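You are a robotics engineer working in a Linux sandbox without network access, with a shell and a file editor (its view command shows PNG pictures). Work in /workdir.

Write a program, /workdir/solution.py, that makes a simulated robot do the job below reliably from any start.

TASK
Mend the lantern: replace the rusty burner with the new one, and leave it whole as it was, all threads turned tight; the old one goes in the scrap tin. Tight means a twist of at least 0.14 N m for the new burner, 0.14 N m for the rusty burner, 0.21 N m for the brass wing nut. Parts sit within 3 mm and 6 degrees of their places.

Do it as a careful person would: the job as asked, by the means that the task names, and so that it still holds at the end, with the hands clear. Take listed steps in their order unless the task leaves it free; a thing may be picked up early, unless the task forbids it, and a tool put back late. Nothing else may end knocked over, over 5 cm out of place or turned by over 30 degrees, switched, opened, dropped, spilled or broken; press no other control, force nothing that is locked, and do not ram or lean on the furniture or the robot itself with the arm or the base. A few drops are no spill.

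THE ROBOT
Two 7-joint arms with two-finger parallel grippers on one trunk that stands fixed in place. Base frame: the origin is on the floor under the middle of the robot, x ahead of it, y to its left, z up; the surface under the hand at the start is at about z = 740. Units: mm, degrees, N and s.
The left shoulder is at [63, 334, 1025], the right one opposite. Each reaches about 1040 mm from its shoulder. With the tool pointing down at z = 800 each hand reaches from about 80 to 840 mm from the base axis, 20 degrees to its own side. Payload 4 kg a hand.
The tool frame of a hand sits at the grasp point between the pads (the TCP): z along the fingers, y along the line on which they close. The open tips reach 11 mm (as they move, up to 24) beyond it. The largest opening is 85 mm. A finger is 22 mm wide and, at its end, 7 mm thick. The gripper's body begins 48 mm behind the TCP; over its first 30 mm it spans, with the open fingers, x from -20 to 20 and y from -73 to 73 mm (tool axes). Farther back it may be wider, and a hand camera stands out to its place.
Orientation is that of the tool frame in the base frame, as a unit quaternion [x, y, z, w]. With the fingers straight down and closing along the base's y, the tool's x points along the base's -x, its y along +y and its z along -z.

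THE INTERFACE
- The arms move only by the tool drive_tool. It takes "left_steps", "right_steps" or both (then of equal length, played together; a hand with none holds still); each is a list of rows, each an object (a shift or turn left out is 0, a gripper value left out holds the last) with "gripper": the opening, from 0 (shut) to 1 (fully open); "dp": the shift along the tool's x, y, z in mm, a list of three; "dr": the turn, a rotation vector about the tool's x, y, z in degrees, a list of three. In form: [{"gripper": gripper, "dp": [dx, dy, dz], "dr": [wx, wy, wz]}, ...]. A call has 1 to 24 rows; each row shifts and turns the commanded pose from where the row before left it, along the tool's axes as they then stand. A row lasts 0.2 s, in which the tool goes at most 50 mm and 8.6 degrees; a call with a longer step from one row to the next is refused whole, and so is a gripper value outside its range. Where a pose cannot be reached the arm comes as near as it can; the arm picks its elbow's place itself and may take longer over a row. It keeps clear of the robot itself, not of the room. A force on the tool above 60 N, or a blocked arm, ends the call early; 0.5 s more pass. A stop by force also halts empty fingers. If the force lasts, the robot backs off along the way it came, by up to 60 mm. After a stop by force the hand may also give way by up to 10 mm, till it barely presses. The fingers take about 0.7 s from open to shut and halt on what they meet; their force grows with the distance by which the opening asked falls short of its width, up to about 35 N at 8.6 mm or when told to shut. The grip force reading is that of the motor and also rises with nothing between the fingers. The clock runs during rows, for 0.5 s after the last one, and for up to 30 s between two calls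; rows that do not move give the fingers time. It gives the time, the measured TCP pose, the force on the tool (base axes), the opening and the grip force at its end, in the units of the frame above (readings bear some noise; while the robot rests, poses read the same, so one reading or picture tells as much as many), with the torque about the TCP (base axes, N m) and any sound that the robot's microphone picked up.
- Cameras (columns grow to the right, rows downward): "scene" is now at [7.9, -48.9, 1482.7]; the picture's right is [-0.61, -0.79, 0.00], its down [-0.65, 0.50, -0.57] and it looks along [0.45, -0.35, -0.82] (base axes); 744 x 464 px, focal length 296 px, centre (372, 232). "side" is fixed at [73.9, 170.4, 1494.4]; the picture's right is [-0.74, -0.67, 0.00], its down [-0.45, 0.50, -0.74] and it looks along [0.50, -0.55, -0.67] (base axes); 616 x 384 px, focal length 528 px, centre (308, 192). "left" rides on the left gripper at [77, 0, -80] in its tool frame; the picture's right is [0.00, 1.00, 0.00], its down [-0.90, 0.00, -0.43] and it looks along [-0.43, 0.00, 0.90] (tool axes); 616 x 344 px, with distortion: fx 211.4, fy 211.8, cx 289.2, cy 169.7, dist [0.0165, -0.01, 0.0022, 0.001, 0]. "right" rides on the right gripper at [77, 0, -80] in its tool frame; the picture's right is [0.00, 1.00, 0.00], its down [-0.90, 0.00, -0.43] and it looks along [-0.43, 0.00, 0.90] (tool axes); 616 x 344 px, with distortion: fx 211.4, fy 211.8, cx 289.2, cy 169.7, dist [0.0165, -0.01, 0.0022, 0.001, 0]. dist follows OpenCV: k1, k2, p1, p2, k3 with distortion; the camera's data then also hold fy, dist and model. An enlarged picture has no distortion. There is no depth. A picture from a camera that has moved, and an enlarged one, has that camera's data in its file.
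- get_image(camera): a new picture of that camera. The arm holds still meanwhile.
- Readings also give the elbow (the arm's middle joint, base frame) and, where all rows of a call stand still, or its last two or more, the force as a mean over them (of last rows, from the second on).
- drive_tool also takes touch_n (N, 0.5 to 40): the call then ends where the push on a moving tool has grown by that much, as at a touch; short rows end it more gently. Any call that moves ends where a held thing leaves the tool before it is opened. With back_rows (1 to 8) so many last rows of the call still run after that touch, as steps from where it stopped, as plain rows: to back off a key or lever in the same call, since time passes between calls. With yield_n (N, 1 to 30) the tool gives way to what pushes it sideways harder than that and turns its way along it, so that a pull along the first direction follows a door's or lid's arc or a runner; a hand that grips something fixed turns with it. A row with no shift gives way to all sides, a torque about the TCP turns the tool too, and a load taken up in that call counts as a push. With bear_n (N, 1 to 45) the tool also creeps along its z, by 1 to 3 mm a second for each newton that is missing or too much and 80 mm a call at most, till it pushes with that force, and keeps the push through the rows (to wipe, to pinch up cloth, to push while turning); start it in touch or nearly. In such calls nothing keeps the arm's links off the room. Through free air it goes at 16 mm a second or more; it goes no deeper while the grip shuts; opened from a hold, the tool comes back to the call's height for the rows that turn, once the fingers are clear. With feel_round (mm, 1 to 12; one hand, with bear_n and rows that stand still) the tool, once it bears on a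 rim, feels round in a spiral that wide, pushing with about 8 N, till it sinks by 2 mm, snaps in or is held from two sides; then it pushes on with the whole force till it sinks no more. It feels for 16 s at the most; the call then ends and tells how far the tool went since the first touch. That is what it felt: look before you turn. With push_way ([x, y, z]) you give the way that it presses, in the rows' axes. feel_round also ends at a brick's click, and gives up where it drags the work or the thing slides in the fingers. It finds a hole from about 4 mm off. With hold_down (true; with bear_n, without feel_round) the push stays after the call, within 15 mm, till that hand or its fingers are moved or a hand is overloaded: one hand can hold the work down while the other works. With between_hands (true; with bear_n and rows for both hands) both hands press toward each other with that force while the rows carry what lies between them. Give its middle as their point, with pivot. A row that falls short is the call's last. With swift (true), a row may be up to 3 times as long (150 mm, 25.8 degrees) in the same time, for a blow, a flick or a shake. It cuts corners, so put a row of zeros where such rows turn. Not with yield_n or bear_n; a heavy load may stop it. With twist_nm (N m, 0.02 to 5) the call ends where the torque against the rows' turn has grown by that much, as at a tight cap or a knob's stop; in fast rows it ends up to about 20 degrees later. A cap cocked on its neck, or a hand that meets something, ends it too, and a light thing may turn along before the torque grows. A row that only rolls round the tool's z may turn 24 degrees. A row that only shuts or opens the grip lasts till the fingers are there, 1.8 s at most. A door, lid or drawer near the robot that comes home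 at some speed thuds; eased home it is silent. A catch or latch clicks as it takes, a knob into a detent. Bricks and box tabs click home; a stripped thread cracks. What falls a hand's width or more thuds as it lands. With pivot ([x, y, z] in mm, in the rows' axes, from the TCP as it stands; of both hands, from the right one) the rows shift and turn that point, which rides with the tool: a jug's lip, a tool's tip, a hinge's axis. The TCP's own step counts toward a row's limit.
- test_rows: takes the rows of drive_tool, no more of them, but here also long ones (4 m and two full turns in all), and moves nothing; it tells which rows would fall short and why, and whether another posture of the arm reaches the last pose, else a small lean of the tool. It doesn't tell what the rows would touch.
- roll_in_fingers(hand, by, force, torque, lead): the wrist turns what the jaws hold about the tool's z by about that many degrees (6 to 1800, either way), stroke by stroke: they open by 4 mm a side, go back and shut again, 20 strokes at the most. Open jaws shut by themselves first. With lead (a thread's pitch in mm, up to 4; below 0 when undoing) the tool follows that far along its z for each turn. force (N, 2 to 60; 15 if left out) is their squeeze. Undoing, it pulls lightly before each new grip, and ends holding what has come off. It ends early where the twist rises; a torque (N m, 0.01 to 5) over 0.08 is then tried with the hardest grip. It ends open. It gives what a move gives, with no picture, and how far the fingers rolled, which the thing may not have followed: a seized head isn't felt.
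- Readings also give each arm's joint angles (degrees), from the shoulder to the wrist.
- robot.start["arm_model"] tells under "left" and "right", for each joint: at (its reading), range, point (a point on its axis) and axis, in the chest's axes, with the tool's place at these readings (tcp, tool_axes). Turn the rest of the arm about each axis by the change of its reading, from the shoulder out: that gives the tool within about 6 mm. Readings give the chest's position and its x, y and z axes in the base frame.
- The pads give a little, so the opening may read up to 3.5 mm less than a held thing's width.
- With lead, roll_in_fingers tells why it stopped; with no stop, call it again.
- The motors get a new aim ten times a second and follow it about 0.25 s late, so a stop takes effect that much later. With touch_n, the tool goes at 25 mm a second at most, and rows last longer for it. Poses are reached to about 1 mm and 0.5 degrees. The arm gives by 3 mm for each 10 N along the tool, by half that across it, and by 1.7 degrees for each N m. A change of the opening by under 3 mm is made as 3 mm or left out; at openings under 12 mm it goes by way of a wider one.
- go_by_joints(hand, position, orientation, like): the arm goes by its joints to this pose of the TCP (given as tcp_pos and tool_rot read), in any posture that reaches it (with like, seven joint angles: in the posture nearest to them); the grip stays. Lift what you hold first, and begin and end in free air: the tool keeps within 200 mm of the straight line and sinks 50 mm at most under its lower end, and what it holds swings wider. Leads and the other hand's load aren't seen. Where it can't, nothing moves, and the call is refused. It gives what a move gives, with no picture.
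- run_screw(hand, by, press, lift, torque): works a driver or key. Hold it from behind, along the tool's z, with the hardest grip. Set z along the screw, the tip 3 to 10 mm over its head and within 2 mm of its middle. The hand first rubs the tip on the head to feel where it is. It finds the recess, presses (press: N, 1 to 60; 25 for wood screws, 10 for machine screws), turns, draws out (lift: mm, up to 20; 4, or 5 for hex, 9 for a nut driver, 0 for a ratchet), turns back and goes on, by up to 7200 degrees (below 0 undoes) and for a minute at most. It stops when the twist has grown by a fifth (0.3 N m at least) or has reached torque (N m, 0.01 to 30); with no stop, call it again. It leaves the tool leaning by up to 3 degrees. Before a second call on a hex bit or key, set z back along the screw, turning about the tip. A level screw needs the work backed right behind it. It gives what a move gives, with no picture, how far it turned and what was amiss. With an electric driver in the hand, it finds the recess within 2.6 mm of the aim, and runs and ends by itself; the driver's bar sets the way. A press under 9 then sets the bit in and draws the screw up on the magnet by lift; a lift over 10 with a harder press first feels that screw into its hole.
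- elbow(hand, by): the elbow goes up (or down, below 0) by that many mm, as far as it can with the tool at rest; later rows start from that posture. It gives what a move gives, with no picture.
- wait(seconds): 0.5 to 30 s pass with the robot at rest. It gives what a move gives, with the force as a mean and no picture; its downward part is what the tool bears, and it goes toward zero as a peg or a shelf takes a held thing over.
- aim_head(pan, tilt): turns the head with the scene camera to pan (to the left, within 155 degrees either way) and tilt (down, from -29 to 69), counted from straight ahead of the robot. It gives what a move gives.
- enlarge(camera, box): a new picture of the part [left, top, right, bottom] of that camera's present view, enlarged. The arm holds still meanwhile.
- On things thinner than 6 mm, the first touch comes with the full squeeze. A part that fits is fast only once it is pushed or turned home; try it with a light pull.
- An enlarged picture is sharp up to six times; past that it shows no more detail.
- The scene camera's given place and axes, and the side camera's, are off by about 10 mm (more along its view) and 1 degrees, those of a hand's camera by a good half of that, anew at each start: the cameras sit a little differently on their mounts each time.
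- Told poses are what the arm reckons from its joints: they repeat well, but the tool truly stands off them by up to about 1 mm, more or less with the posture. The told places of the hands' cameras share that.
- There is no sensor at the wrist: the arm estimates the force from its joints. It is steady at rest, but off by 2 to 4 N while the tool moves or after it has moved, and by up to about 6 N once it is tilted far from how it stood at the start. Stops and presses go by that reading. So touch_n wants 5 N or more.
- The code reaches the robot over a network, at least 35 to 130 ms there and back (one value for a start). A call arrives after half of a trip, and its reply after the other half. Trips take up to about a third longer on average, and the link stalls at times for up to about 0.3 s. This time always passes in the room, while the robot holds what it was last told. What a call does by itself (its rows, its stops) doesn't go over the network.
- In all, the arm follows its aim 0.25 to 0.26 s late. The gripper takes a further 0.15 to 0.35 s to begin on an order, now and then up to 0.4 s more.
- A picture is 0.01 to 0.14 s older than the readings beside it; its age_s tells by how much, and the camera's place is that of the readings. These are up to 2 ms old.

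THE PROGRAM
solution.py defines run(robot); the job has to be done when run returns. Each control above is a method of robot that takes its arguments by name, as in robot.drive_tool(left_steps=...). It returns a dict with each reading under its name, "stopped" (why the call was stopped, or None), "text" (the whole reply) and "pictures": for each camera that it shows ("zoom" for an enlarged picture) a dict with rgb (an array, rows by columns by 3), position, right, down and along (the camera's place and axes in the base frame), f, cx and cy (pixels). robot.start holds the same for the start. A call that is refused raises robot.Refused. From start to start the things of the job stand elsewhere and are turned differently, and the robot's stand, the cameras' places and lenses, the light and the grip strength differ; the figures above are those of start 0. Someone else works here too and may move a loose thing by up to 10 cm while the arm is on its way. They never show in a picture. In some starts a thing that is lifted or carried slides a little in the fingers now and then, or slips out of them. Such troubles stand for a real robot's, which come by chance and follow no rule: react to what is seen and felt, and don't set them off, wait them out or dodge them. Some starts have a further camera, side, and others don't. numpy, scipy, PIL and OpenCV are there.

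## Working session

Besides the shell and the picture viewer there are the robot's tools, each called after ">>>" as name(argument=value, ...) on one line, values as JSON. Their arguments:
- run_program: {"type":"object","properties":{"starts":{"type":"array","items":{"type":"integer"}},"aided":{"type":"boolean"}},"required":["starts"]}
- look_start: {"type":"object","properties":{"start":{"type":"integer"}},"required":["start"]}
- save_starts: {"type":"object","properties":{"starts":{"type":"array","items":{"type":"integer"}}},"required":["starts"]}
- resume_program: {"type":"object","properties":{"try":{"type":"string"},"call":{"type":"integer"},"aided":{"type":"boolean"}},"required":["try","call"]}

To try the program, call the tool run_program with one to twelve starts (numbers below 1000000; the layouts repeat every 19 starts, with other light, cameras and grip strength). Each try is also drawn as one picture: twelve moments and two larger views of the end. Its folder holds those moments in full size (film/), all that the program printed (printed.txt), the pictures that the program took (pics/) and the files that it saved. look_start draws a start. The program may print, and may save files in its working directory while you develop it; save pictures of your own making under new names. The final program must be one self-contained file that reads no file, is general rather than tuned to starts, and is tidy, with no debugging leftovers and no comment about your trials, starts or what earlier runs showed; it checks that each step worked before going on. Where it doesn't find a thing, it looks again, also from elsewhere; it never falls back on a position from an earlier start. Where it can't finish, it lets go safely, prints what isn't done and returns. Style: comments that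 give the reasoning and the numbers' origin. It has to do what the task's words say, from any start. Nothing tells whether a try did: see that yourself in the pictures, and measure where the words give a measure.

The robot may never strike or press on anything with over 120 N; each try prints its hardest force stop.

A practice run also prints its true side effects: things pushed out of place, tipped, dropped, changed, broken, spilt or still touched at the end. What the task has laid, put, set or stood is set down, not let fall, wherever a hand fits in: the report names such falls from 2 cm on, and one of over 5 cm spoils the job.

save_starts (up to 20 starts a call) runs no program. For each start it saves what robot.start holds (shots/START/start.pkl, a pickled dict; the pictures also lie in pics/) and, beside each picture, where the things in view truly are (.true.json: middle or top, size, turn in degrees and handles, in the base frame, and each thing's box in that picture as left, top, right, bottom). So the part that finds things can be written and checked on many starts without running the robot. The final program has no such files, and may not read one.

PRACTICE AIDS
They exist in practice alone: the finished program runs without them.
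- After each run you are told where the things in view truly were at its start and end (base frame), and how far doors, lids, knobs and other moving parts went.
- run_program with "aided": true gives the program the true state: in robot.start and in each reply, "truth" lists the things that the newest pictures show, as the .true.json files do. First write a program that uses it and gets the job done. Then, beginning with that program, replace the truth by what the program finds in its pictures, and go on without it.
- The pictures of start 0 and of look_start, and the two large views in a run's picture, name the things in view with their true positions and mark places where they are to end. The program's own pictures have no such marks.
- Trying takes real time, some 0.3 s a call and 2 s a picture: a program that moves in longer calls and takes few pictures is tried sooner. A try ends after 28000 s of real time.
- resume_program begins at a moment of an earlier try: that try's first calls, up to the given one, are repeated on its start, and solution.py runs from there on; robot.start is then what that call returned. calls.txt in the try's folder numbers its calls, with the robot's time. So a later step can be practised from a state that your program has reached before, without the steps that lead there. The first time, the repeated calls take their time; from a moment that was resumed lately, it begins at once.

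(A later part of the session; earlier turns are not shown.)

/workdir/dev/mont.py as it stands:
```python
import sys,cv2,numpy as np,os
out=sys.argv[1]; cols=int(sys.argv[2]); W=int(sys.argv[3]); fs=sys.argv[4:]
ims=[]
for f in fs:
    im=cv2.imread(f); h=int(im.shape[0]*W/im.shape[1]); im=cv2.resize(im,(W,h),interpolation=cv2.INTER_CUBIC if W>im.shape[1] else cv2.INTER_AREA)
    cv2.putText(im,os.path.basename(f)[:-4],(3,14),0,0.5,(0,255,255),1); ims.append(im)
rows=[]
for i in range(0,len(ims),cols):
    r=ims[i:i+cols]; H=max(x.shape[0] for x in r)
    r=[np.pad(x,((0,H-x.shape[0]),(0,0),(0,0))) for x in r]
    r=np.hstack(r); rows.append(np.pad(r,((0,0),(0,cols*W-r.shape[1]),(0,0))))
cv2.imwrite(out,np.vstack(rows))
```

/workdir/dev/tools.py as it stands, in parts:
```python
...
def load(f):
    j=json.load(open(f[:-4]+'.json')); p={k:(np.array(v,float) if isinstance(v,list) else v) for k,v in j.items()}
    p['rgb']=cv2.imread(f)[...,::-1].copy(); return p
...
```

```bash
cd /workdir; cat solution.py | tail -80; cat tab.py; ls shots/0 shots/0/pics; cat shots/0/pics/*scene*.true.json | head -120
```

```text
        r=A.rows(q+[0,0,2.5]); d=A.R.inv().apply([0,0,-2.5]).round(1).tolist()
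        A.drive(r+[{'dp':d}])
def turn_to(A,yaw,p=None,**k):
    d=(yaw-yaw_of(A.R)+180)%360-180
    s=1 if A.h=='right' else -1
    if abs(A.j7+s*d)>172: d-=360*np.sign(d)
    A.move(A.p if p is None else p,spin=d,turn=22.5 if p is None else 8,**k)
def hold(b,c,phi,e=45):
    L=b.L; a=np.radians(phi); e=np.radians(e)
    u=np.array([np.cos(a),np.sin(a),0]); z=-u*np.cos(e)-np.array([0,0,np.sin(e)]); x=u*np.sin(e)-np.array([0,0,np.cos(e)])
    R=Rot.from_matrix(np.stack([x,np.cross(z,x),z],1))
    tip=np.array([c[0],c[1],778.])+u*48
    tcp=tip-24*z-11*x
    L.move([450,200,1050],grip=0); L.move(L.p,spin=phi+180-yaw_of(L.R)); L.show('L')
    L.move(tcp+u*90+[0,0,60],R); L.show('L'); L.move(tcp+[0,0,12]); L.show('L')
    L.by([0,0,-25],step=2,touch_n=6); L.show('Ltouch')
    L.by([0,0,-4]); L.show('Lpress',('tank',))
def s2(A,tag,names=('glass globe','globe cup')):
    t={x['name']:x for x in A.b.last['truth'] if 'centre' in x}
    print(tag,'t%.1f'%A.b.last['t'],f1(A.pos),'Fz',A.get('wrist_force')[2],A.get('width'),*['| %s y%g t%g'%(' '.join('%g'%v for v in t[n]['centre']),t[n]['yaw'],t[n]['tilt']) for n in names],[l[:60] for l in A.b.last['text'].split('\n') if not l.startswith(('left','right','chest','head','t:'))] or '')
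def hold2(b,c,phi,e=45,N=25,r=48):
    L=b.L; a=np.radians(phi); e=np.radians(e)
    u=np.array([np.cos(a),np.sin(a),0]); z=-u*np.cos(e)-np.array([0,0,np.sin(e)]); x=u*np.sin(e)-np.array([0,0,np.cos(e)])
    R=Rot.from_matrix(np.stack([x,np.cross(z,x),z],1))
    tip=np.array([c[0],c[1],778.])+u*r
    tcp=tip-24*z-11*x
    L.move(tcp+u*90+[0,0,90],R,grip=0); L.show('L'); L.move(tcp+[0,0,12]); L.show('L')
    L.by([0,0,-25],step=2,touch_n=6); L.show('Ltouch')
    L.drive([{}]*5,bear_n=N,hold_down=True,push_way=R.inv().apply([0,0,-1]).round(3).tolist()); L.show('Lpress',('tank',)); print(b.last['text'][:300])
def park(A,xy,z,opn,carry=None):
    A.move([xy[0],xy[1],A.p[2] if carry is None else carry],step=20); A.move([xy[0],xy[1],z+8],step=25)
    A.by([0,0,-16],step=2,touch_n=5); A.show('set'); A.grip(opn); A.by([0,0,70])
def holdpose(c,phi,e,r,z0=778.):
    a=np.radians(phi); e=np.radians(e)
    u=np.array([np.cos(a),np.sin(a),0]); z=-u*np.cos(e)-np.array([0,0,np.sin(e)]); x=u*np.sin(e)-np.array([0,0,np.cos(e)])
    R=Rot.from_matrix(np.stack([x,np.cross(z,x),z],1))
    tip=np.array([c[0],c[1],z0])+u*r
    return tip-24*z-11*x,R
def notes(b):
    return [l[:150] for l in b.last['text'].split('\n') if l and not l.startswith(('left','right','chest','head','t:'))]
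def postpose(P,phi,e=35,z0=808.):
    a=np.radians(phi); e=np.radians(e)
    u=np.array([np.cos(a),np.sin(a),0]); z=-u*np.cos(e)-np.array([0,0,np.sin(e)]); x=u*np.sin(e)-np.array([0,0,np.cos(e)])
    R=Rot.from_matrix(np.stack([x,np.cross(z,x),z],1))
    return np.array([P[0],P[1],z0])-12*z,R,z
def grippost(b,phi=None,N=0):
    L=b.L; c,y=truth(b,'tank'); psi=y%180
    P=c[:2]+60*np.array([np.cos(np.radians(psi)),np.sin(np.radians(psi))])
    p,R,z=postpose(P,psi if phi is None else phi)
    L.move(p-z*50,R,grip=30); L.move(p,step=10); L.grip(0); sh(L,'post','tank')
    if N: L.drive([{}]*5,bear_n=N,hold_down=True,push_way=R.inv().apply([0,0,-1]).round(3).tolist()); sh(L,'press','tank')
    print(L.get('elbow'),L.get('joint angles'))
def settle(A,p,R=None,**k):
    A.move(p,R,**k); e=A.p-A.pos
    if np.linalg.norm(e)>2: A.p=A.pos; A.move(p,**k)
def pick(A,name,z,yaw,opn,near=None):
    b=A.b; c,y=truth(b,name,near)
    A.move([c[0],c[1],A.p[2]],step=30); turn_to(A,yaw); A.grip(opn); A.move([c[0],c[1],z+10],step=25); goto(A,[c[0],c[1],z],step=10); A.grip(0); sh(A,'got',name); A.by([0,0,15],step=5); sh(A,'up',name)
def align(A,name,xy,z):
    for i in range(3):
        n,_=truth(A.b,name,A.pos); e=np.array(xy[:2])-n[:2]
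        if i and np.linalg.norm(e)<0.8: break
        q=A.p+[e[0],e[1],0]; q[2]=z
        A.drive(A.rows(q+[0,0,3],step=20)+[{'dp':A.R.inv().apply([0,0,-3]).round(1).tolist()}])
def run(robot):
    b=Bot(robot); A=b.R; L=b.L
    A.R=down(yaw_of(A.rot)); A.by([0,0,50])
    c,y=truth(b,'tank')
    n,ny=truth(b,'nut',np.array([400,-560])); A.move([400,-560,990]); turn_to(A,ny%180); A.move([400,-560,800],grip=30,step=20); b.call('wait',seconds=1.5)
    pick(A,'nut',766.,ny%180,30,np.array([400,-560]))
    u=np.array([np.cos(np.radians(y)),np.sin(np.radians(y))]); v=np.array([-u[1],u[0]]); P=c[:2]+60*u
    A.by([0,0,160],step=20); A.move([P[0],P[1],A.p[2]],step=20); turn_to(A,y); A.move([P[0],P[1],935],step=20); sh(A,'over')
    off=truth(b,'nut',A.pos)[0]-A.pos; print(P,off)
    if np.linalg.norm(off)>30: return
    for d in (2*u,2*v,-1.5*u,-1.5*v,3*u):
        settle(A,[P[0]-off[0]+d[0],P[1]-off[1]+d[1],932],step=8)
        A.by([0,0,-22],step=2,touch_n=6); sh(A,'set %s'%(d.round(1)))
        t=b.last['t']
        if A.pos[2]>922: A.drive([{}]*3,bear_n=8,feel_round=4); sh(A,'felt %.1f'%(b.last['t']-t)); print(notes(b),[ (k,v) for k,v in b.last.items() if k.startswith('right_')][6:])
        A.spin(45,dz=1,turn=15); A.by([0,0,18],step=3); A.spin(-45,turn=15); sh(A,'up')
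import pickle,json,glob,numpy as np
for s in range(19):
    d=pickle.load(open(f'shots/{s}/start.pkl','rb'))
    th={}
    for f in glob.glob(f'shots/{s}/pics/*.true.json'):
        for t in json.load(open(f))['things']:
            th[(t['name'],tuple(t.get('centre',t.get('top'))))]=t
    print('start',s,'L',d['left_tcp_pos'],'R',d['right_tcp_pos'],'chest',d['chest position'],d['head pan, tilt'],{c:(p['rgb'].shape[:2],p['f']) for c,p in d['pictures'].items()})
    for k,t in sorted(th.items()):
        print('    ',k,t['size'],t['yaw'],t.get('foot_top_z'))
shots/0:
pics
start.pkl

shots/0/pics:
000_left.json
000_left.png
000_left.true.json
000_right.json
000_right.png
000_right.true.json
000_scene.json
000_scene.png
000_scene.true.json
000_side.json
000_side.png
000_side.true.json
{"time_s": 0.0, "things": [{"name": "lantern tank", "centre": [519.0, -271.0, 820.0], "size": [144.0, 144.0, 159.0], "yaw": -95.0, "tilt": 0, "foot_top_z": [740.0, 899.0], "box": [305, 185, 356, 247]}, {"name": "globe cup", "centre": [519.0, -271.0, 805.0], "size": [54.0, 54.0, 13.0], "yaw": -95.0, "tilt": 0, "foot_top_z": [799.0, 812.0], "box": [321, 207, 339, 224]}, {"name": "glass globe", "centre": [519.0, -271.0, 842.0], "size": [56.0, 56.0, 82.0], "yaw": -95.0, "tilt": 0, "foot_top_z": [801.0, 883.0], "box": [319, 201, 339, 220]}, {"name": "lantern hood", "centre": [519.0, -271.0, 913.0], "size": [144.0, 62.0, 73.0], "yaw": -95.0, "tilt": 0, "foot_top_z": [876.0, 950.0], "box": [302, 180, 352, 211]}, {"name": "new burner", "centre": [530.0, -48.0, 759.0], "size": [34.0, 34.0, 38.0], "yaw": -162.0, "tilt": 0, "foot_top_z": [740.0, 778.0], "box": [259, 255, 272, 268]}, {"name": "brass wing nut", "centre": [524.0, -211.0, 896.0], "size": [31.0, 14.0, 20.0], "yaw": -95.0, "tilt": 0, "foot_top_z":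 [886.0, 906.0], "box": [300, 199, 311, 208]}, {"name": "brass wing nut", "centre": [514.0, -331.0, 896.0], "size": [31.0, 14.0, 20.0], "yaw": -95.0, "tilt": 0, "foot_top_z": [886.0, 906.0], "box": [340, 181, 350, 190]}, {"name": "rusty burner", "centre": [519.0, -271.0, 802.0], "size": [34.0, 34.0, 38.0], "yaw": -95.0, "tilt": 0, "foot_top_z": [783.0, 821.0], "box": [327, 211, 334, 224]}, {"name": "scrap tin", "top": [575.0, -450.0, 744.0], "size": [124.0, 94.0], "yaw": -90.0}]}
```

View /workdir/start0/pics/000_scene.png

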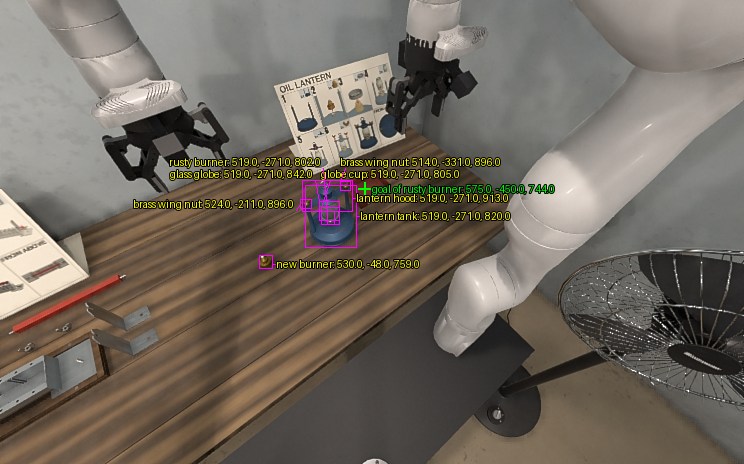

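```bash
cd /workdir; python3 dev/mont.py /tmp/m.png 4 480 $(for i in 0 1 2 3 4 5 6 7 8 9 10 11 12 13 14 15 16 17 18; do cp shots/$i/pics/000_scene.png /tmp/s$i.png; echo /tmp/s$i.png; done); python3 tab.py | grep -E "^start|tank|new burner|tin" | cut -c1-260
```

```text
start 0 L [458.7, -22.4, 1164.4] R [350.9, -415.2, 1159.5] chest [0.3, 0.0, 1024.8] [-37.5, 55.2] {'scene': ((464, 744), 296.1), 'right': ((344, 616), 211.4), 'left': ((344, 616), 211.4), 'side': ((384, 616), 527.5)}
     ('lantern tank', (519.0, -271.0, 820.0)) [144.0, 144.0, 159.0] -95.0 [740.0, 899.0]
     ('new burner', (530.0, -48.0, 759.0)) [34.0, 34.0, 38.0] -162.0 [740.0, 778.0]
     ('scrap tin', (575.0, -450.0, 744.0)) [124.0, 94.0] -90.0 None
start 1 L [539.3, 66.0, 1096.7] R [472.1, -412.9, 1066.5] chest [-0.0, -0.1, 1024.8] [-13.5, 51.7] {'scene': ((464, 744), 341.7), 'right': ((344, 616), 211.4), 'left': ((344, 616), 211.4), 'side': ((384, 616), 411.8)}
     ('lantern tank', (627.0, -209.0, 820.0)) [144.0, 144.0, 159.0] -107.0 [740.0, 899.0]
     ('new burner', (419.0, 104.0, 759.0)) [34.0, 34.0, 38.0] 17.0 [740.0, 778.0]
     ('scrap tin', (575.0, -400.0, 744.0)) [124.0, 94.0] -90.0 None
     ('scrap tin', (575.0, -400.0, 757.0)) [130.0, 100.0, 35.0] -90.0 [740.0, 775.0]
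start 2 L [459.9, -1.1, 1164.0] R [411.5, -473.0, 1152.5] chest [0.1, -0.0, 1024.7] [-32.7, 59.2] {'scene': ((464, 744), 315.0), 'right': ((344, 616), 211.4), 'left': ((344, 616), 211.4), 'side': ((384, 616), 527.5)}
     ('lantern tank', (585.0, -230.0, 820.0)) [144.0, 144.0, 159.0] -75.0 [740.0, 899.0]
     ('new burner', (554.0, 34.0, 759.0)) [34.0, 34.0, 38.0] 68.0 [740.0, 778.0]
     ('scrap tin', (575.0, -450.0, 744.0)) [124.0, 94.0] -90.0 None
     ('scrap tin', (575.0, -450.0, 757.0)) [130.0, 100.0, 35.0] -90.0 [740.0, 775.0]
start 3 L [540.2, 59.0, 1114.1] R [409.1, -358.0, 1097.1] chest [0.0, -0.1, 1024.8] [-18.9, 44.7] {'scene': ((464, 744), 303.8), 'right': ((344, 616), 211.4), 'left': ((344, 616), 211.4), 'side': ((384, 616), 527.5)}
     ('lantern tank', (695.0, -171.0, 820.0)) [144.0, 144.0, 159.0] -50.0 [740.0, 899.0]
     ('new burner', (656.0, -18.0, 759.0)) [34.0, 34.0, 38.0] -176.0 [740.0, 778.0]
     ('scrap tin', (625.0, -400.0, 744.0)) [124.0, 94.0] -90.0 None
     ('scrap tin', (625.0, -400.0, 757.0)) [130.0, 100.0, 35.0] -90.0 [740.0, 775.0]
start 4 L [372.0, 54.5, 1153.8] R [388.9, -244.8, 1157.2] chest [0.0, 0.1, 1024.6] [-9.1, 52.9] {'scene': ((464, 744), 365.2), 'right': ((344, 616), 211.4), 'left': ((344, 616), 211.4), 'side': ((384, 616), 501.7)}
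     ('lantern tank', (595.0, -103.0, 820.0)) [144.0, 144.0, 159.0] -135.0 [740.0, 899.0]
     ('new burner', (725.0, 55.0, 759.0)) [34.0, 34.0, 38.0] -63.0 [740.0, 778.0]
     ('scrap tin', (564.0, -305.0, 744.0)) [124.0, 94.0] 140.0 None
     ('scrap tin', (564.0, -305.0, 757.0)) [130.0, 100.0, 35.0] 140.0 [740.0, 775.0]
start 5 L [543.2, 20.1, 1085.4] R [421.1, -501.0, 1087.1] chest [-0.2, 0.0, 1024.8] [-16.4, 50.0] {'scene': ((464, 744), 370.7), 'right': ((344, 616), 211.4), 'left': ((344, 616), 211.4), 'side': ((384, 616), 527.5)}
     ('lantern tank', (590.0, -231.0, 820.0)) [144.0, 144.0, 159.0] -88.0 [740.0, 899.0]
     ('new burner', (498.0, -89.0, 759.0)) [34.0, 34.0, 38.0] -169.0 [740.0, 778.0]
     ('scrap tin', (575.0, -400.0, 744.0)) [124.0, 94.0] -90.0 None
     ('scrap tin', (575.0, -400.0, 757.0)) [130.0, 100.0, 35.0] -90.0 [740.0, 775.0]
start 6 L [542.9, 18.1, 1071.5] R [400.3, -367.9, 1119.8] chest [0.1, -0.1, 1024.7] [-18.4, 44.6] {'scene': ((464, 744), 314.6), 'right': ((344, 616), 211.4), 'left': ((344, 616), 211.4), 'side': ((384, 616), 526.9)}
     ('lantern tank', (703.0, -140.0, 820.0)) [144.0, 144.0, 159.0] -80.0 [740.0, 899.0]
     ('new burner', (636.0, -314.0, 759.0)) [34.0, 34.0, 38.0] 145.0 [740.0, 778.0]
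     ('scrap tin', (675.0, -450.0, 744.0)) [124.0, 94.0] -90.0 None
start 7 L [452.4, 78.6, 1070.3] R [480.9, -414.2, 1065.5] chest [-0.1, -0.1, 1024.9] [-29.1, 42.8] {'scene': ((464, 744), 322.5), 'right': ((344, 616), 211.4), 'left': ((344, 616), 211.4), 'side': ((384, 616), 443.1)}
     ('lantern tank', (553.0, -148.0, 820.0)) [144.0, 144.0, 159.0] -123.0 [740.0, 899.0]
     ('new burner', (550.0, 121.0, 759.0)) [34.0, 34.0, 38.0] 106.0 [740.0, 778.0]
     ('scrap tin', (575.0, -400.0, 744.0)) [124.0, 94.0] -90.0 None
     ('scrap tin', (575.0, -400.0, 757.0)) [130.0, 100.0, 35.0] -90.0 [740.0, 775.0]
start 8 L [459.5, -12.4, 1143.5] R [382.3, -386.3, 1161.4] chest [-0.1, -0.1, 1024.8] [-17.0, 51.6] {'scene': ((464, 744), 288.5), 'right': ((344, 616), 211.4), 'left': ((344, 616), 211.4), 'side': ((384, 616), 527.5)}
     ('lantern tank', (516.0, -273.0, 820.0)) [144.0, 144.0, 159.0] -72.0 [740.0, 899.0]
     ('new burner', (676.0, -110.0, 759.0)) [34.0, 34.0, 38.0] 75.0 [740.0, 778.0]
     ('scrap tin', (625.0, -450.0, 744.0)) [124.0, 94.0] -90.0 None
start 9 L [541.1, 49.6, 1077.0] R [427.0, -337.0, 1127.1] chest [-0.0, -0.1, 1024.9] [-16.3, 49.4] {'scene': ((464, 744), 299.7), 'right': ((344, 616), 211.4), 'left': ((344, 616), 211.4), 'side': ((384, 616), 525.4)}
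     ('lantern tank', (641.0, -157.0, 820.0)) [144.0, 144.0, 159.0] -130.0 [740.0, 899.0]
     ('new burner', (500.0, 49.0, 759.0)) [34.0, 34.0, 38.0] -82.0 [740.0, 778.0]
     ('scrap tin', (575.0, -400.0, 744.0)) [124.0, 94.0] -90.0 None
     ('scrap tin', (575.0, -400.0, 757.0)) [130.0, 100.0, 35.0] -90.0 [740.0, 775.0]
start 10 L [371.2, 60.2, 1130.0] R [473.7, -410.6, 1059.1] chest [-0.1, -0.1, 1024.9] [-13.0, 42.9] {'scene': ((464, 744), 320.0), 'right': ((344, 616), 211.4), 'left': ((344, 616), 211.4), 'side': ((384, 616), 527.5)}
     ('lantern tank', (723.0, -153.0, 820.0)) [144.0, 144.0, 159.0] -12.0 [740.0, 899.0]
     ('new burner', (681.0, 55.0, 759.0)) [34.0, 34.0, 38.0] 151.0 [740.0, 778.0]
     ('scrap tin', (675.0, -400.0, 744.0)) [124.0, 94.0] -90.0 None
     ('scrap tin', (675.0, -400.0, 757.0)) [130.0, 100.0, 35.0] -90.0 [740.0, 775.0]
start 11 L [455.1, 60.6, 1152.1] R [370.8, -272.8, 1154.1] chest [0.1, -0.0, 1024.6] [-32.0, 63.5] {'scene': ((464, 744), 327.8), 'right': ((344, 616), 211.4), 'left': ((344, 616), 211.4), 'side': ((384, 616), 527.5)}
     ('lantern tank', (478.0, -89.0, 820.0)) [144.0, 144.0, 159.0] -84.0 [740.0, 899.0]
     ('new burner', (511.0, 48.0, 759.0)) [34.0, 34.0, 38.0] -74.0 [740.0, 778.0]
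     ('scrap tin', (662.0, -250.0, 744.0)) [124.0, 94.0] 30.0 None
start 12 L [459.8, 8.4, 1150.0] R [472.4, -442.2, 1109.9] chest [0.2, -0.0, 1024.7] [-20.5, 53.2] {'scene': ((464, 744), 292.3), 'right': ((344, 616), 211.4), 'left': ((344, 616), 211.4), 'side': ((384, 616), 527.5)}
     ('lantern tank', (494.0, -187.0, 820.0)) [144.0, 144.0, 159.0] -93.0 [740.0, 899.0]
     ('new burner', (751.0, 56.0, 759.0)) [34.0, 34.0, 38.0] 134.0 [740.0, 778.0]
     ('scrap tin', (575.0, -400.0, 744.0)) [124.0, 94.0] -90.0 None
     ('scrap tin', (575.0, -400.0, 757.0)) [130.0, 100.0, 35.0] -90.0 [740.0, 775.0]
start 13 L [448.5, 96.8, 1114.1] R [451.8, -303.5, 1096.5] chest [-0.1, 0.1, 1024.8] [-18.0, 55.8] {'scene': ((464, 744), 285.5), 'right': ((344, 616), 211.4), 'left': ((344, 616), 211.4), 'side': ((384, 616), 486.7)}
     ('lantern tank', (481.0, -70.0, 820.0)) [144.0, 144.0, 159.0] -165.0 [740.0, 899.0]
     ('new burner', (612.0, -110.0, 759.0)) [34.0, 34.0, 38.0] -58.0 [740.0, 778.0]
     ('scrap tin', (604.0, -287.0, 744.0)) [124.0, 94.0] -18.0 None
     ('scrap tin', (604.0, -287.0, 757.0)) [130.0, 100.0, 35.0] -18.0 [740.0, 775.0]
start 14 L [451.1, 91.2, 1062.5] R [389.2, -245.4, 1110.1] chest [0.1, -0.0, 1024.8] [-14.7, 49.6] {'scene': ((464, 744), 375.2), 'right': ((344, 616), 211.4), 'left': ((344, 616), 211.4), 'side': ((384, 616), 514.6)}
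     ('lantern tank', (612.0, -139.0, 820.0)) [144.0, 144.0, 159.0] -47.0 [740.0, 899.0]
     ('new burner', (497.0, 25.0, 759.0)) [34.0, 34.0, 38.0] -131.0 [740.0, 778.0]
     ('scrap tin', (575.0, -400.0, 744.0)) [124.0, 94.0] -90.0 None
     ('scrap tin', (575.0, -400.0, 757.0)) [130.0, 100.0, 35.0] -90.0 [740.0, 775.0]
start 15 L [459.0, -28.7, 1164.0] R [445.4, -440.9, 1112.4] chest [-0.0, -0.1, 1024.9] [-32.0, 53.7] {'scene': ((464, 744), 370.3), 'right': ((344, 616), 211.4), 'left': ((344, 616), 211.4), 'side': ((384, 616), 527.5)}
     ('lantern tank', (546.0, -242.0, 820.0)) [144.0, 144.0, 159.0] -14.0 [740.0, 899.0]
     ('new burner', (585.0, -15.0, 759.0)) [34.0, 34.0, 38.0] 102.0 [740.0, 778.0]
     ('scrap tin', (625.0, -500.0, 744.0)) [124.0, 94.0] -90.0 None
     ('scrap tin', (625.0, -500.0, 757.0)) [130.0, 100.0, 35.0] -90.0 [740.0, 775.0]
start 16 L [459.0, 31.0, 1157.2] R [419.8, -345.1, 1144.2] chest [-0.1, -0.2, 1024.8] [-28.6, 48.6] {'scene': ((464, 744), 357.7), 'right': ((344, 616), 211.4), 'left': ((344, 616), 211.4), 'side': ((384, 616), 527.5)}
     ('lantern tank', (644.0, -142.0, 820.0)) [144.0, 144.0, 159.0] -117.0 [740.0, 899.0]
     ('new burner', (457.0, -117.0, 759.0)) [34.0, 34.0, 38.0] -104.0 [740.0, 778.0]
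     ('scrap tin', (575.0, -400.0, 744.0)) [124.0, 94.0] -90.0 None
     ('scrap tin', (575.0, -400.0, 757.0)) [130.0, 100.0, 35.0] -90.0 [740.0, 775.0]
start 17 L [450.9, 90.7, 1087.3] R [454.9, -297.7, 1056.7] chest [0.0, 0.1, 1024.7] [-17.7, 50.4] {'scene': ((464, 744), 380.7), 'right': ((344, 616), 211.4), 'left': ((344, 616), 211.4), 'side': ((384, 616), 359.6)}
     ('lantern tank', (671.0, -79.0, 820.0)) [144.0, 144.0, 159.0] -93.0 [740.0, 899.0]
     ('new burner', (427.0, -110.0, 759.0)) [34.0, 34.0, 38.0] -85.0 [740.0, 778.0]
     ('scrap tin', (575.0, -400.0, 744.0)) [124.0, 94.0] -90.0 None
     ('scrap tin', (575.0, -400.0, 757.0)) [130.0, 100.0, 35.0] -90.0 [740.0, 775.0]
start 18 L [459.6, -17.1, 1163.8] R [455.1, -488.5, 1098.7] chest [0.1, 0.2, 1024.9] [-16.4, 46.5] {'scene': ((464, 744), 364.0), 'right': ((344, 616), 211.4), 'left': ((344, 616), 211.4), 'side': ((384, 616), 527.5)}
     ('lantern tank', (650.0, -243.0, 820.0)) [144.0, 144.0, 159.0] -102.0 [740.0, 899.0]
     ('new burner', (652.0, -47.0, 759.0)) [34.0, 34.0, 38.0] 108.0 [740.0, 778.0]
     ('scrap tin', (625.0, -450.0, 744.0)) [124.0, 94.0] -90.0 None
     ('scrap tin', (625.0, -450.0, 757.0)) [130.0, 100.0, 35.0] -90.0 [740.0, 775.0]
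```

View /tmp/m.png

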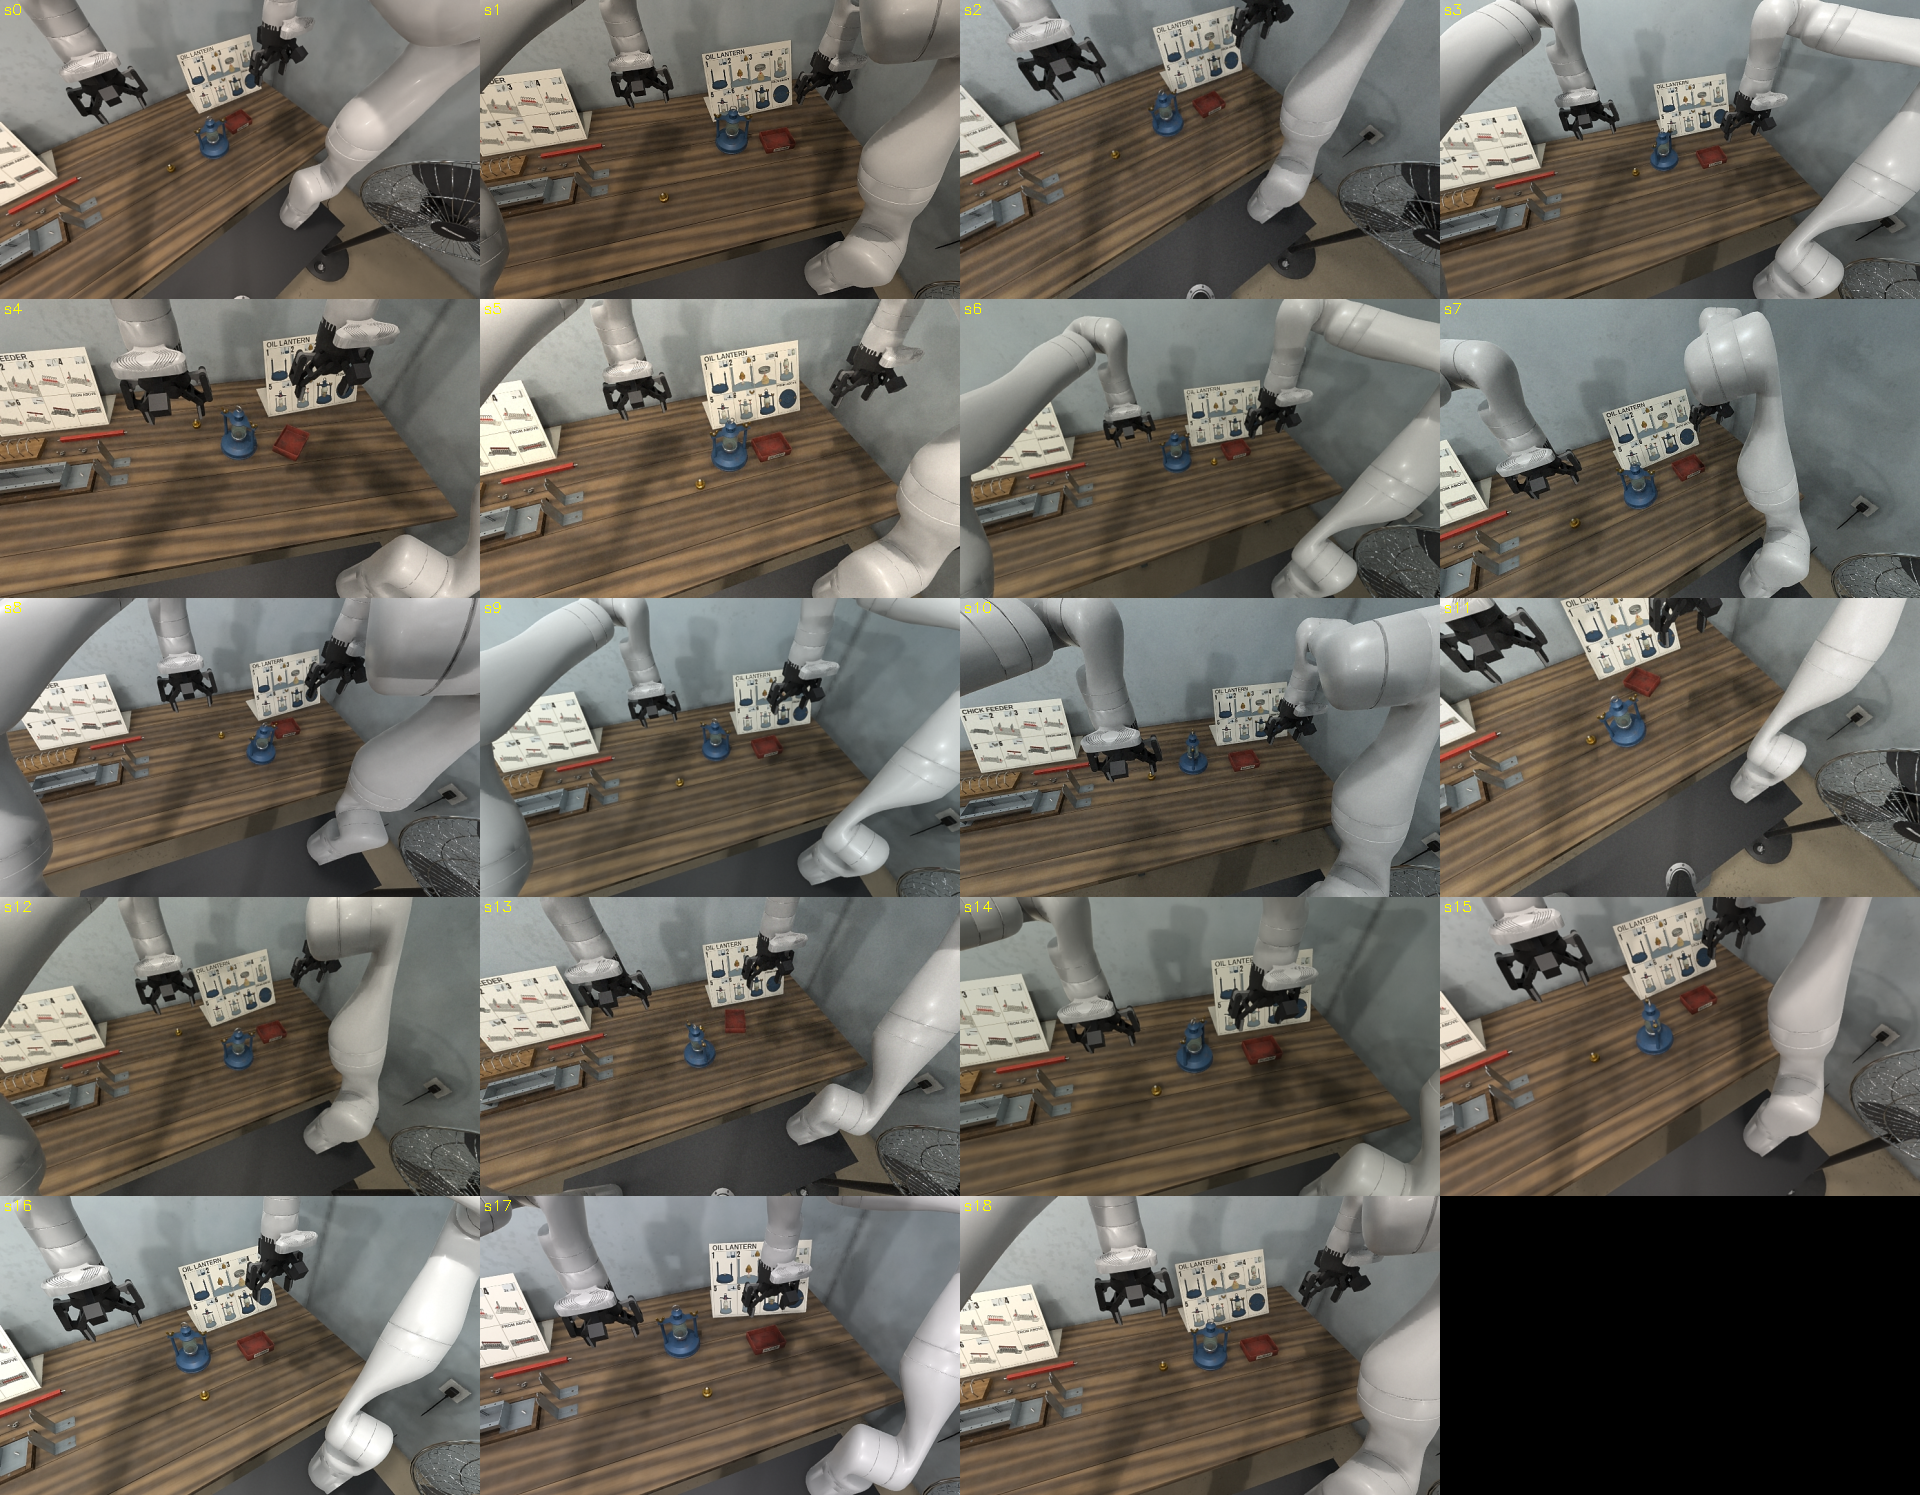

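```bash
cd /workdir; python3 -c "
import pickle
d=pickle.load(open('shots/0/start.pkl','rb'))
for k,v in d.items():
    if k=='pictures':
        for c,p in v.items(): print(c,{a:(b if a!='rgb' else b.shape) for a,b in p.items()})
    else: print(k,v)
"; for r in 014 018 022 023 024 027 028 029; do echo == $r; ls runs/${r}_start0/pics | grep png | tr '\n' ' '; echo; done
```

```text
stopped None
text t: 0.0
left_tcp_pos: [458.7, -22.4, 1164.4]
left_tool_rot: [0.0, 1.0, 0.0, 0.0]
left_wrist_force: [0.0, 0.0, 0.0]
left_wrist_torque: [0.0, 0.0, 0.0]
left_width: 85.3
left_grasp_force: 0.0
left_joint angles: [39.0, 34.0, -6.5, 37.7, 3.9, 108.5, 136.8]
left_elbow: [245.8, 185.9, 1374.0]
right_tcp_pos: [350.9, -415.2, 1159.5]
right_tool_rot: [0.0, 1.0, 0.0, 0.001]
right_wrist_force: [0.0, 0.0, 0.0]
right_wrist_torque: [0.0, 0.0, 0.0]
right_width: 85.3
right_grasp_force: 0.0
right_joint angles: [-19.0, -1.4, -2.3, 87.1, -0.1, 94.3, -163.3]
right_elbow: [47.9, -332.1, 1445.0]
chest position: [0.3, 0.0, 1024.8]
chest axes: [[1.0, 0.0, 0.0], [0.0, 1.0, 0.0], [0.0, 0.0, 1.0]]
head pan, tilt: [-37.5, 55.2]
t 0.0
left_tcp_pos [458.7, -22.4, 1164.4]
left_tool_rot [0.0, 1.0, 0.0, 0.0]
left_wrist_force [0.0, 0.0, 0.0]
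left_wrist_torque [0.0, 0.0, 0.0]
left_width 85.3
left_grasp_force 0.0
left_joint angles [39.0, 34.0, -6.5, 37.7, 3.9, 108.5, 136.8]
left_elbow [245.8, 185.9, 1374.0]
right_tcp_pos [350.9, -415.2, 1159.5]
right_tool_rot [0.0, 1.0, 0.0, 0.001]
right_wrist_force [0.0, 0.0, 0.0]
right_wrist_torque [0.0, 0.0, 0.0]
right_width 85.3
right_grasp_force 0.0
right_joint angles [-19.0, -1.4, -2.3, 87.1, -0.1, 94.3, -163.3]
right_elbow [47.9, -332.1, 1445.0]
chest position [0.3, 0.0, 1024.8]
chest axes [[1.0, 0.0, 0.0], [0.0, 1.0, 0.0], [0.0, 0.0, 1.0]]
head pan, tilt [-37.5, 55.2]
scene {'position': array([   7.9,  -48.9, 1482.7]), 'right': array([-0.6081, -0.7938,  0.    ]), 'down': array([-0.652 ,  0.4994, -0.5705]), 'along': array([ 0.4529, -0.347 , -0.8213]), 'f': 296.1, 'cx': 372.0, 'cy': 232.0, 'age_s': 0.116, 'rgb': (464, 744, 3)}
right {'position': array([ 274.5, -416.1, 1239.6]), 'right': array([-1.5e-03,  1.0e+00, -4.0e-04]), 'down': array([0.9022, 0.0015, 0.4314]), 'along': array([ 4.314e-01,  2.000e-04, -9.022e-01]), 'f': 211.4, 'cx': 289.2, 'cy': 169.7, 'fy': 211.8, 'dist': array([ 0.0165, -0.01  ,  0.0022,  0.001 ,  0.    ]), 'model': 'radial', 'age_s': 0.101, 'rgb': (344, 616, 3)}
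left {'position': array([ 382.2,  -22.1, 1245.3]), 'right': array([-1.5e-03,  1.0e+00,  1.0e-04]), 'down': array([0.9025, 0.0014, 0.4307]), 'along': array([ 4.307e-01,  7.000e-04, -9.025e-01]), 'f': 211.4, 'cx': 289.2, 'cy': 169.7, 'fy': 211.8, 'dist': array([ 0.0165, -0.01  ,  0.0022,  0.001 ,  0.    ]), 'model': 'radial', 'age_s': 0.121, 'rgb': (344, 616, 3)}
side {'position': array([  73.9,  170.4, 1494.4]), 'right': array([-0.738 , -0.6748,  0.    ]), 'down': array([-0.4534,  0.4959, -0.7406]), 'along': array([ 0.4998, -0.5466, -0.672 ]), 'f': 527.5, 'cx': 308.0, 'cy': 192.0, 'age_s': 0.118, 'rgb': (384, 616, 3)}
arm_model {'left': {'at': [39.03, 34.02, -6.49, 37.66, 3.88, 108.46, 136.83], 'range': [[-175.0, 175.0], [-126.0, 126.0], [-175.0, 175.0], [2.0, 145.0], [-175.0, 175.0], [-117.0, 117.0], [-175.0, 175.0]], 'point': [[60.0, 330.0, -128.4], [63.4, 334.2, 0.0], [158.8, 265.0, 174.4], [245.8, 186.3, 349.2], [385.5, 46.4, 415.5], [458.6, -22.5, 449.0], [458.6, -22.5, 281.6]], 'axis': [[0.0, 0.0, -1.0], [0.6297, 0.7768, 0.0], [0.4346, -0.3523, 0.8288], [0.6985, 0.7128, -0.0633], [0.6914, -0.6494, 0.3165], [0.6844, 0.7291, 0.0009], [0.0005, 0.0007, -1.0]], 'slides': [False, False, False, False, False, False, False], 'tcp': [458.6, -22.4, 139.5], 'tool_axes': [[-1.0, 0.0003, -0.0005], [0.0003, 1.0, 0.0007], [0.0005, 0.0007, -1.0]]}, 'right': {'at': [-19.01, -1.38, -2.34, 87.06, -0.07, 94.26, -163.33], 'range': [[-175.0, 175.0], [-126.0, 126.0], [-175.0, 175.0], [2.0, 145.0], [-175.0, 175.0], [-117.0, 117.0], [-175.0, 175.0]], 'point': [[60.0, -330.0, -128.4], [58.3, -335.1, 0.0], [51.4, -339.5, 210.3], [48.4, -331.7, 420.6], [249.4, -385.2, 436.3], [350.6, -415.3, 444.3], [350.8, -415.2, 276.8]], 'axis': [[0.0, 0.0, 1.0], [0.3257, 0.9455, 0.0], [0.0227, -0.0078, -0.9997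], [0.2868, 0.958, -0.001], [-0.9553, 0.2859, -0.0753], [0.2867, 0.958, 0.0002], [-0.001, 0.0001, 1.0]], 'slides': [False, False, False, False, False, False, False], 'tcp': [351.0, -415.2, 134.8], 'tool_axes': [[-1.0, -0.0001, -0.001], [-0.0001, 1.0, -0.0001], [0.001, -0.0001, -1.0]]}}
== 014
302_right.png 303_zoom.png 307_right.png 308_zoom.png 318_right.png 319_zoom.png 328_right.png 329_side.png 330_zoom.png 331_scene.png 332_zoom.png 
== 018
421_right.png 422_zoom.png 424_right.png 425_zoom.png 437_right.png 438_zoom.png 447_right.png 448_zoom.png 
== 022

== 023

== 024
629_right.png 630_zoom.png 662_right.png 663_zoom.png 
== 027
689_zoom.png 700_right.png 701_zoom.png 706_right.png 707_zoom.png 732_right.png 733_zoom.png 
== 028
735_zoom.png 
== 029
ls: cannot access 'runs/022_start0/pics': No such file or directory
ls: cannot access 'runs/023_start0/pics': No such file or directory
ls: cannot access 'runs/029_start0/pics': No such file or directory
```

```bash
cd /workdir; python3 dev/mont.py /tmp/m.png 3 616 runs/014_start0/pics/{302_right,303_zoom,307_right,308_zoom}.png runs/018_start0/pics/{421_right,422_zoom,425_zoom}.png runs/024_start0/pics/{629_right,630_zoom}.png runs/027_start0/pics/{700_right,701_zoom,707_zoom}.png; ls runs/*/pics/*.png | wc -l; for r in 002 003 004 005 006 007 008 009 010 011 012 013; do echo == $r; ls runs/${r}_start0/pics 2>/dev/null| grep png | tr '\n' ' '; echo; done
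```

```text
190
== 002
000_left.png 000_right.png 000_scene.png 000_side.png 001_zoom.png 002_zoom.png 003_zoom.png 005_right.png 008_right.png 011_right.png 012_zoom.png 015_right.png 016_zoom.png 017_right.png 018_zoom.png 019_right.png 020_zoom.png 021_right.png 022_zoom.png 026_right.png 027_zoom.png 
== 003
000_left.png 000_right.png 000_scene.png 000_side.png 004_scene.png 009_zoom.png 011_zoom.png 013_zoom.png 016_zoom.png 018_zoom.png 021_zoom.png 025_zoom.png 029_zoom.png 
== 004
000_left.png 000_right.png 000_scene.png 000_side.png 005_right.png 007_side.png 008_zoom.png 009_right.png 010_zoom.png 023_side.png 024_zoom.png 032_side.png 033_zoom.png 034_right.png 035_zoom.png 
== 005
000_left.png 000_right.png 000_scene.png 000_side.png 105_right.png 106_zoom.png 
== 006
000_left.png 000_right.png 000_scene.png 000_side.png 170_right.png 171_zoom.png 172_side.png 173_zoom.png 
== 007
000_left.png 000_right.png 000_scene.png 000_side.png 
== 008
000_left.png 000_right.png 000_scene.png 000_side.png 022_side.png 023_zoom.png 
== 009
000_left.png 000_right.png 000_scene.png 000_side.png 010_side.png 011_zoom.png 012_scene.png 120_right.png 121_zoom.png 226_right.png 227_zoom.png 
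== 010
236_right.png 237_right.png 238_zoom.png 243_right.png 244_right.png 245_zoom.png 253_right.png 257_right.png 258_right.png 259_zoom.png 263_right.png 264_right.png 265_zoom.png 273_right.png 277_right.png 278_right.png 279_zoom.png 282_right.png 283_right.png 284_zoom.png 288_right.png 289_right.png 290_zoom.png 298_right.png 302_right.png 303_right.png 304_zoom.png 306_right.png 307_right.png 308_zoom.png 
== 011
267_side.png 268_zoom.png 269_scene.png 270_zoom.png 
== 012
373_scene.png 374_zoom.png 
== 013
265_left.png 266_zoom.png 269_left.png 270_zoom.png 285_left.png 286_zoom.png 288_left.png 289_zoom.png 
```

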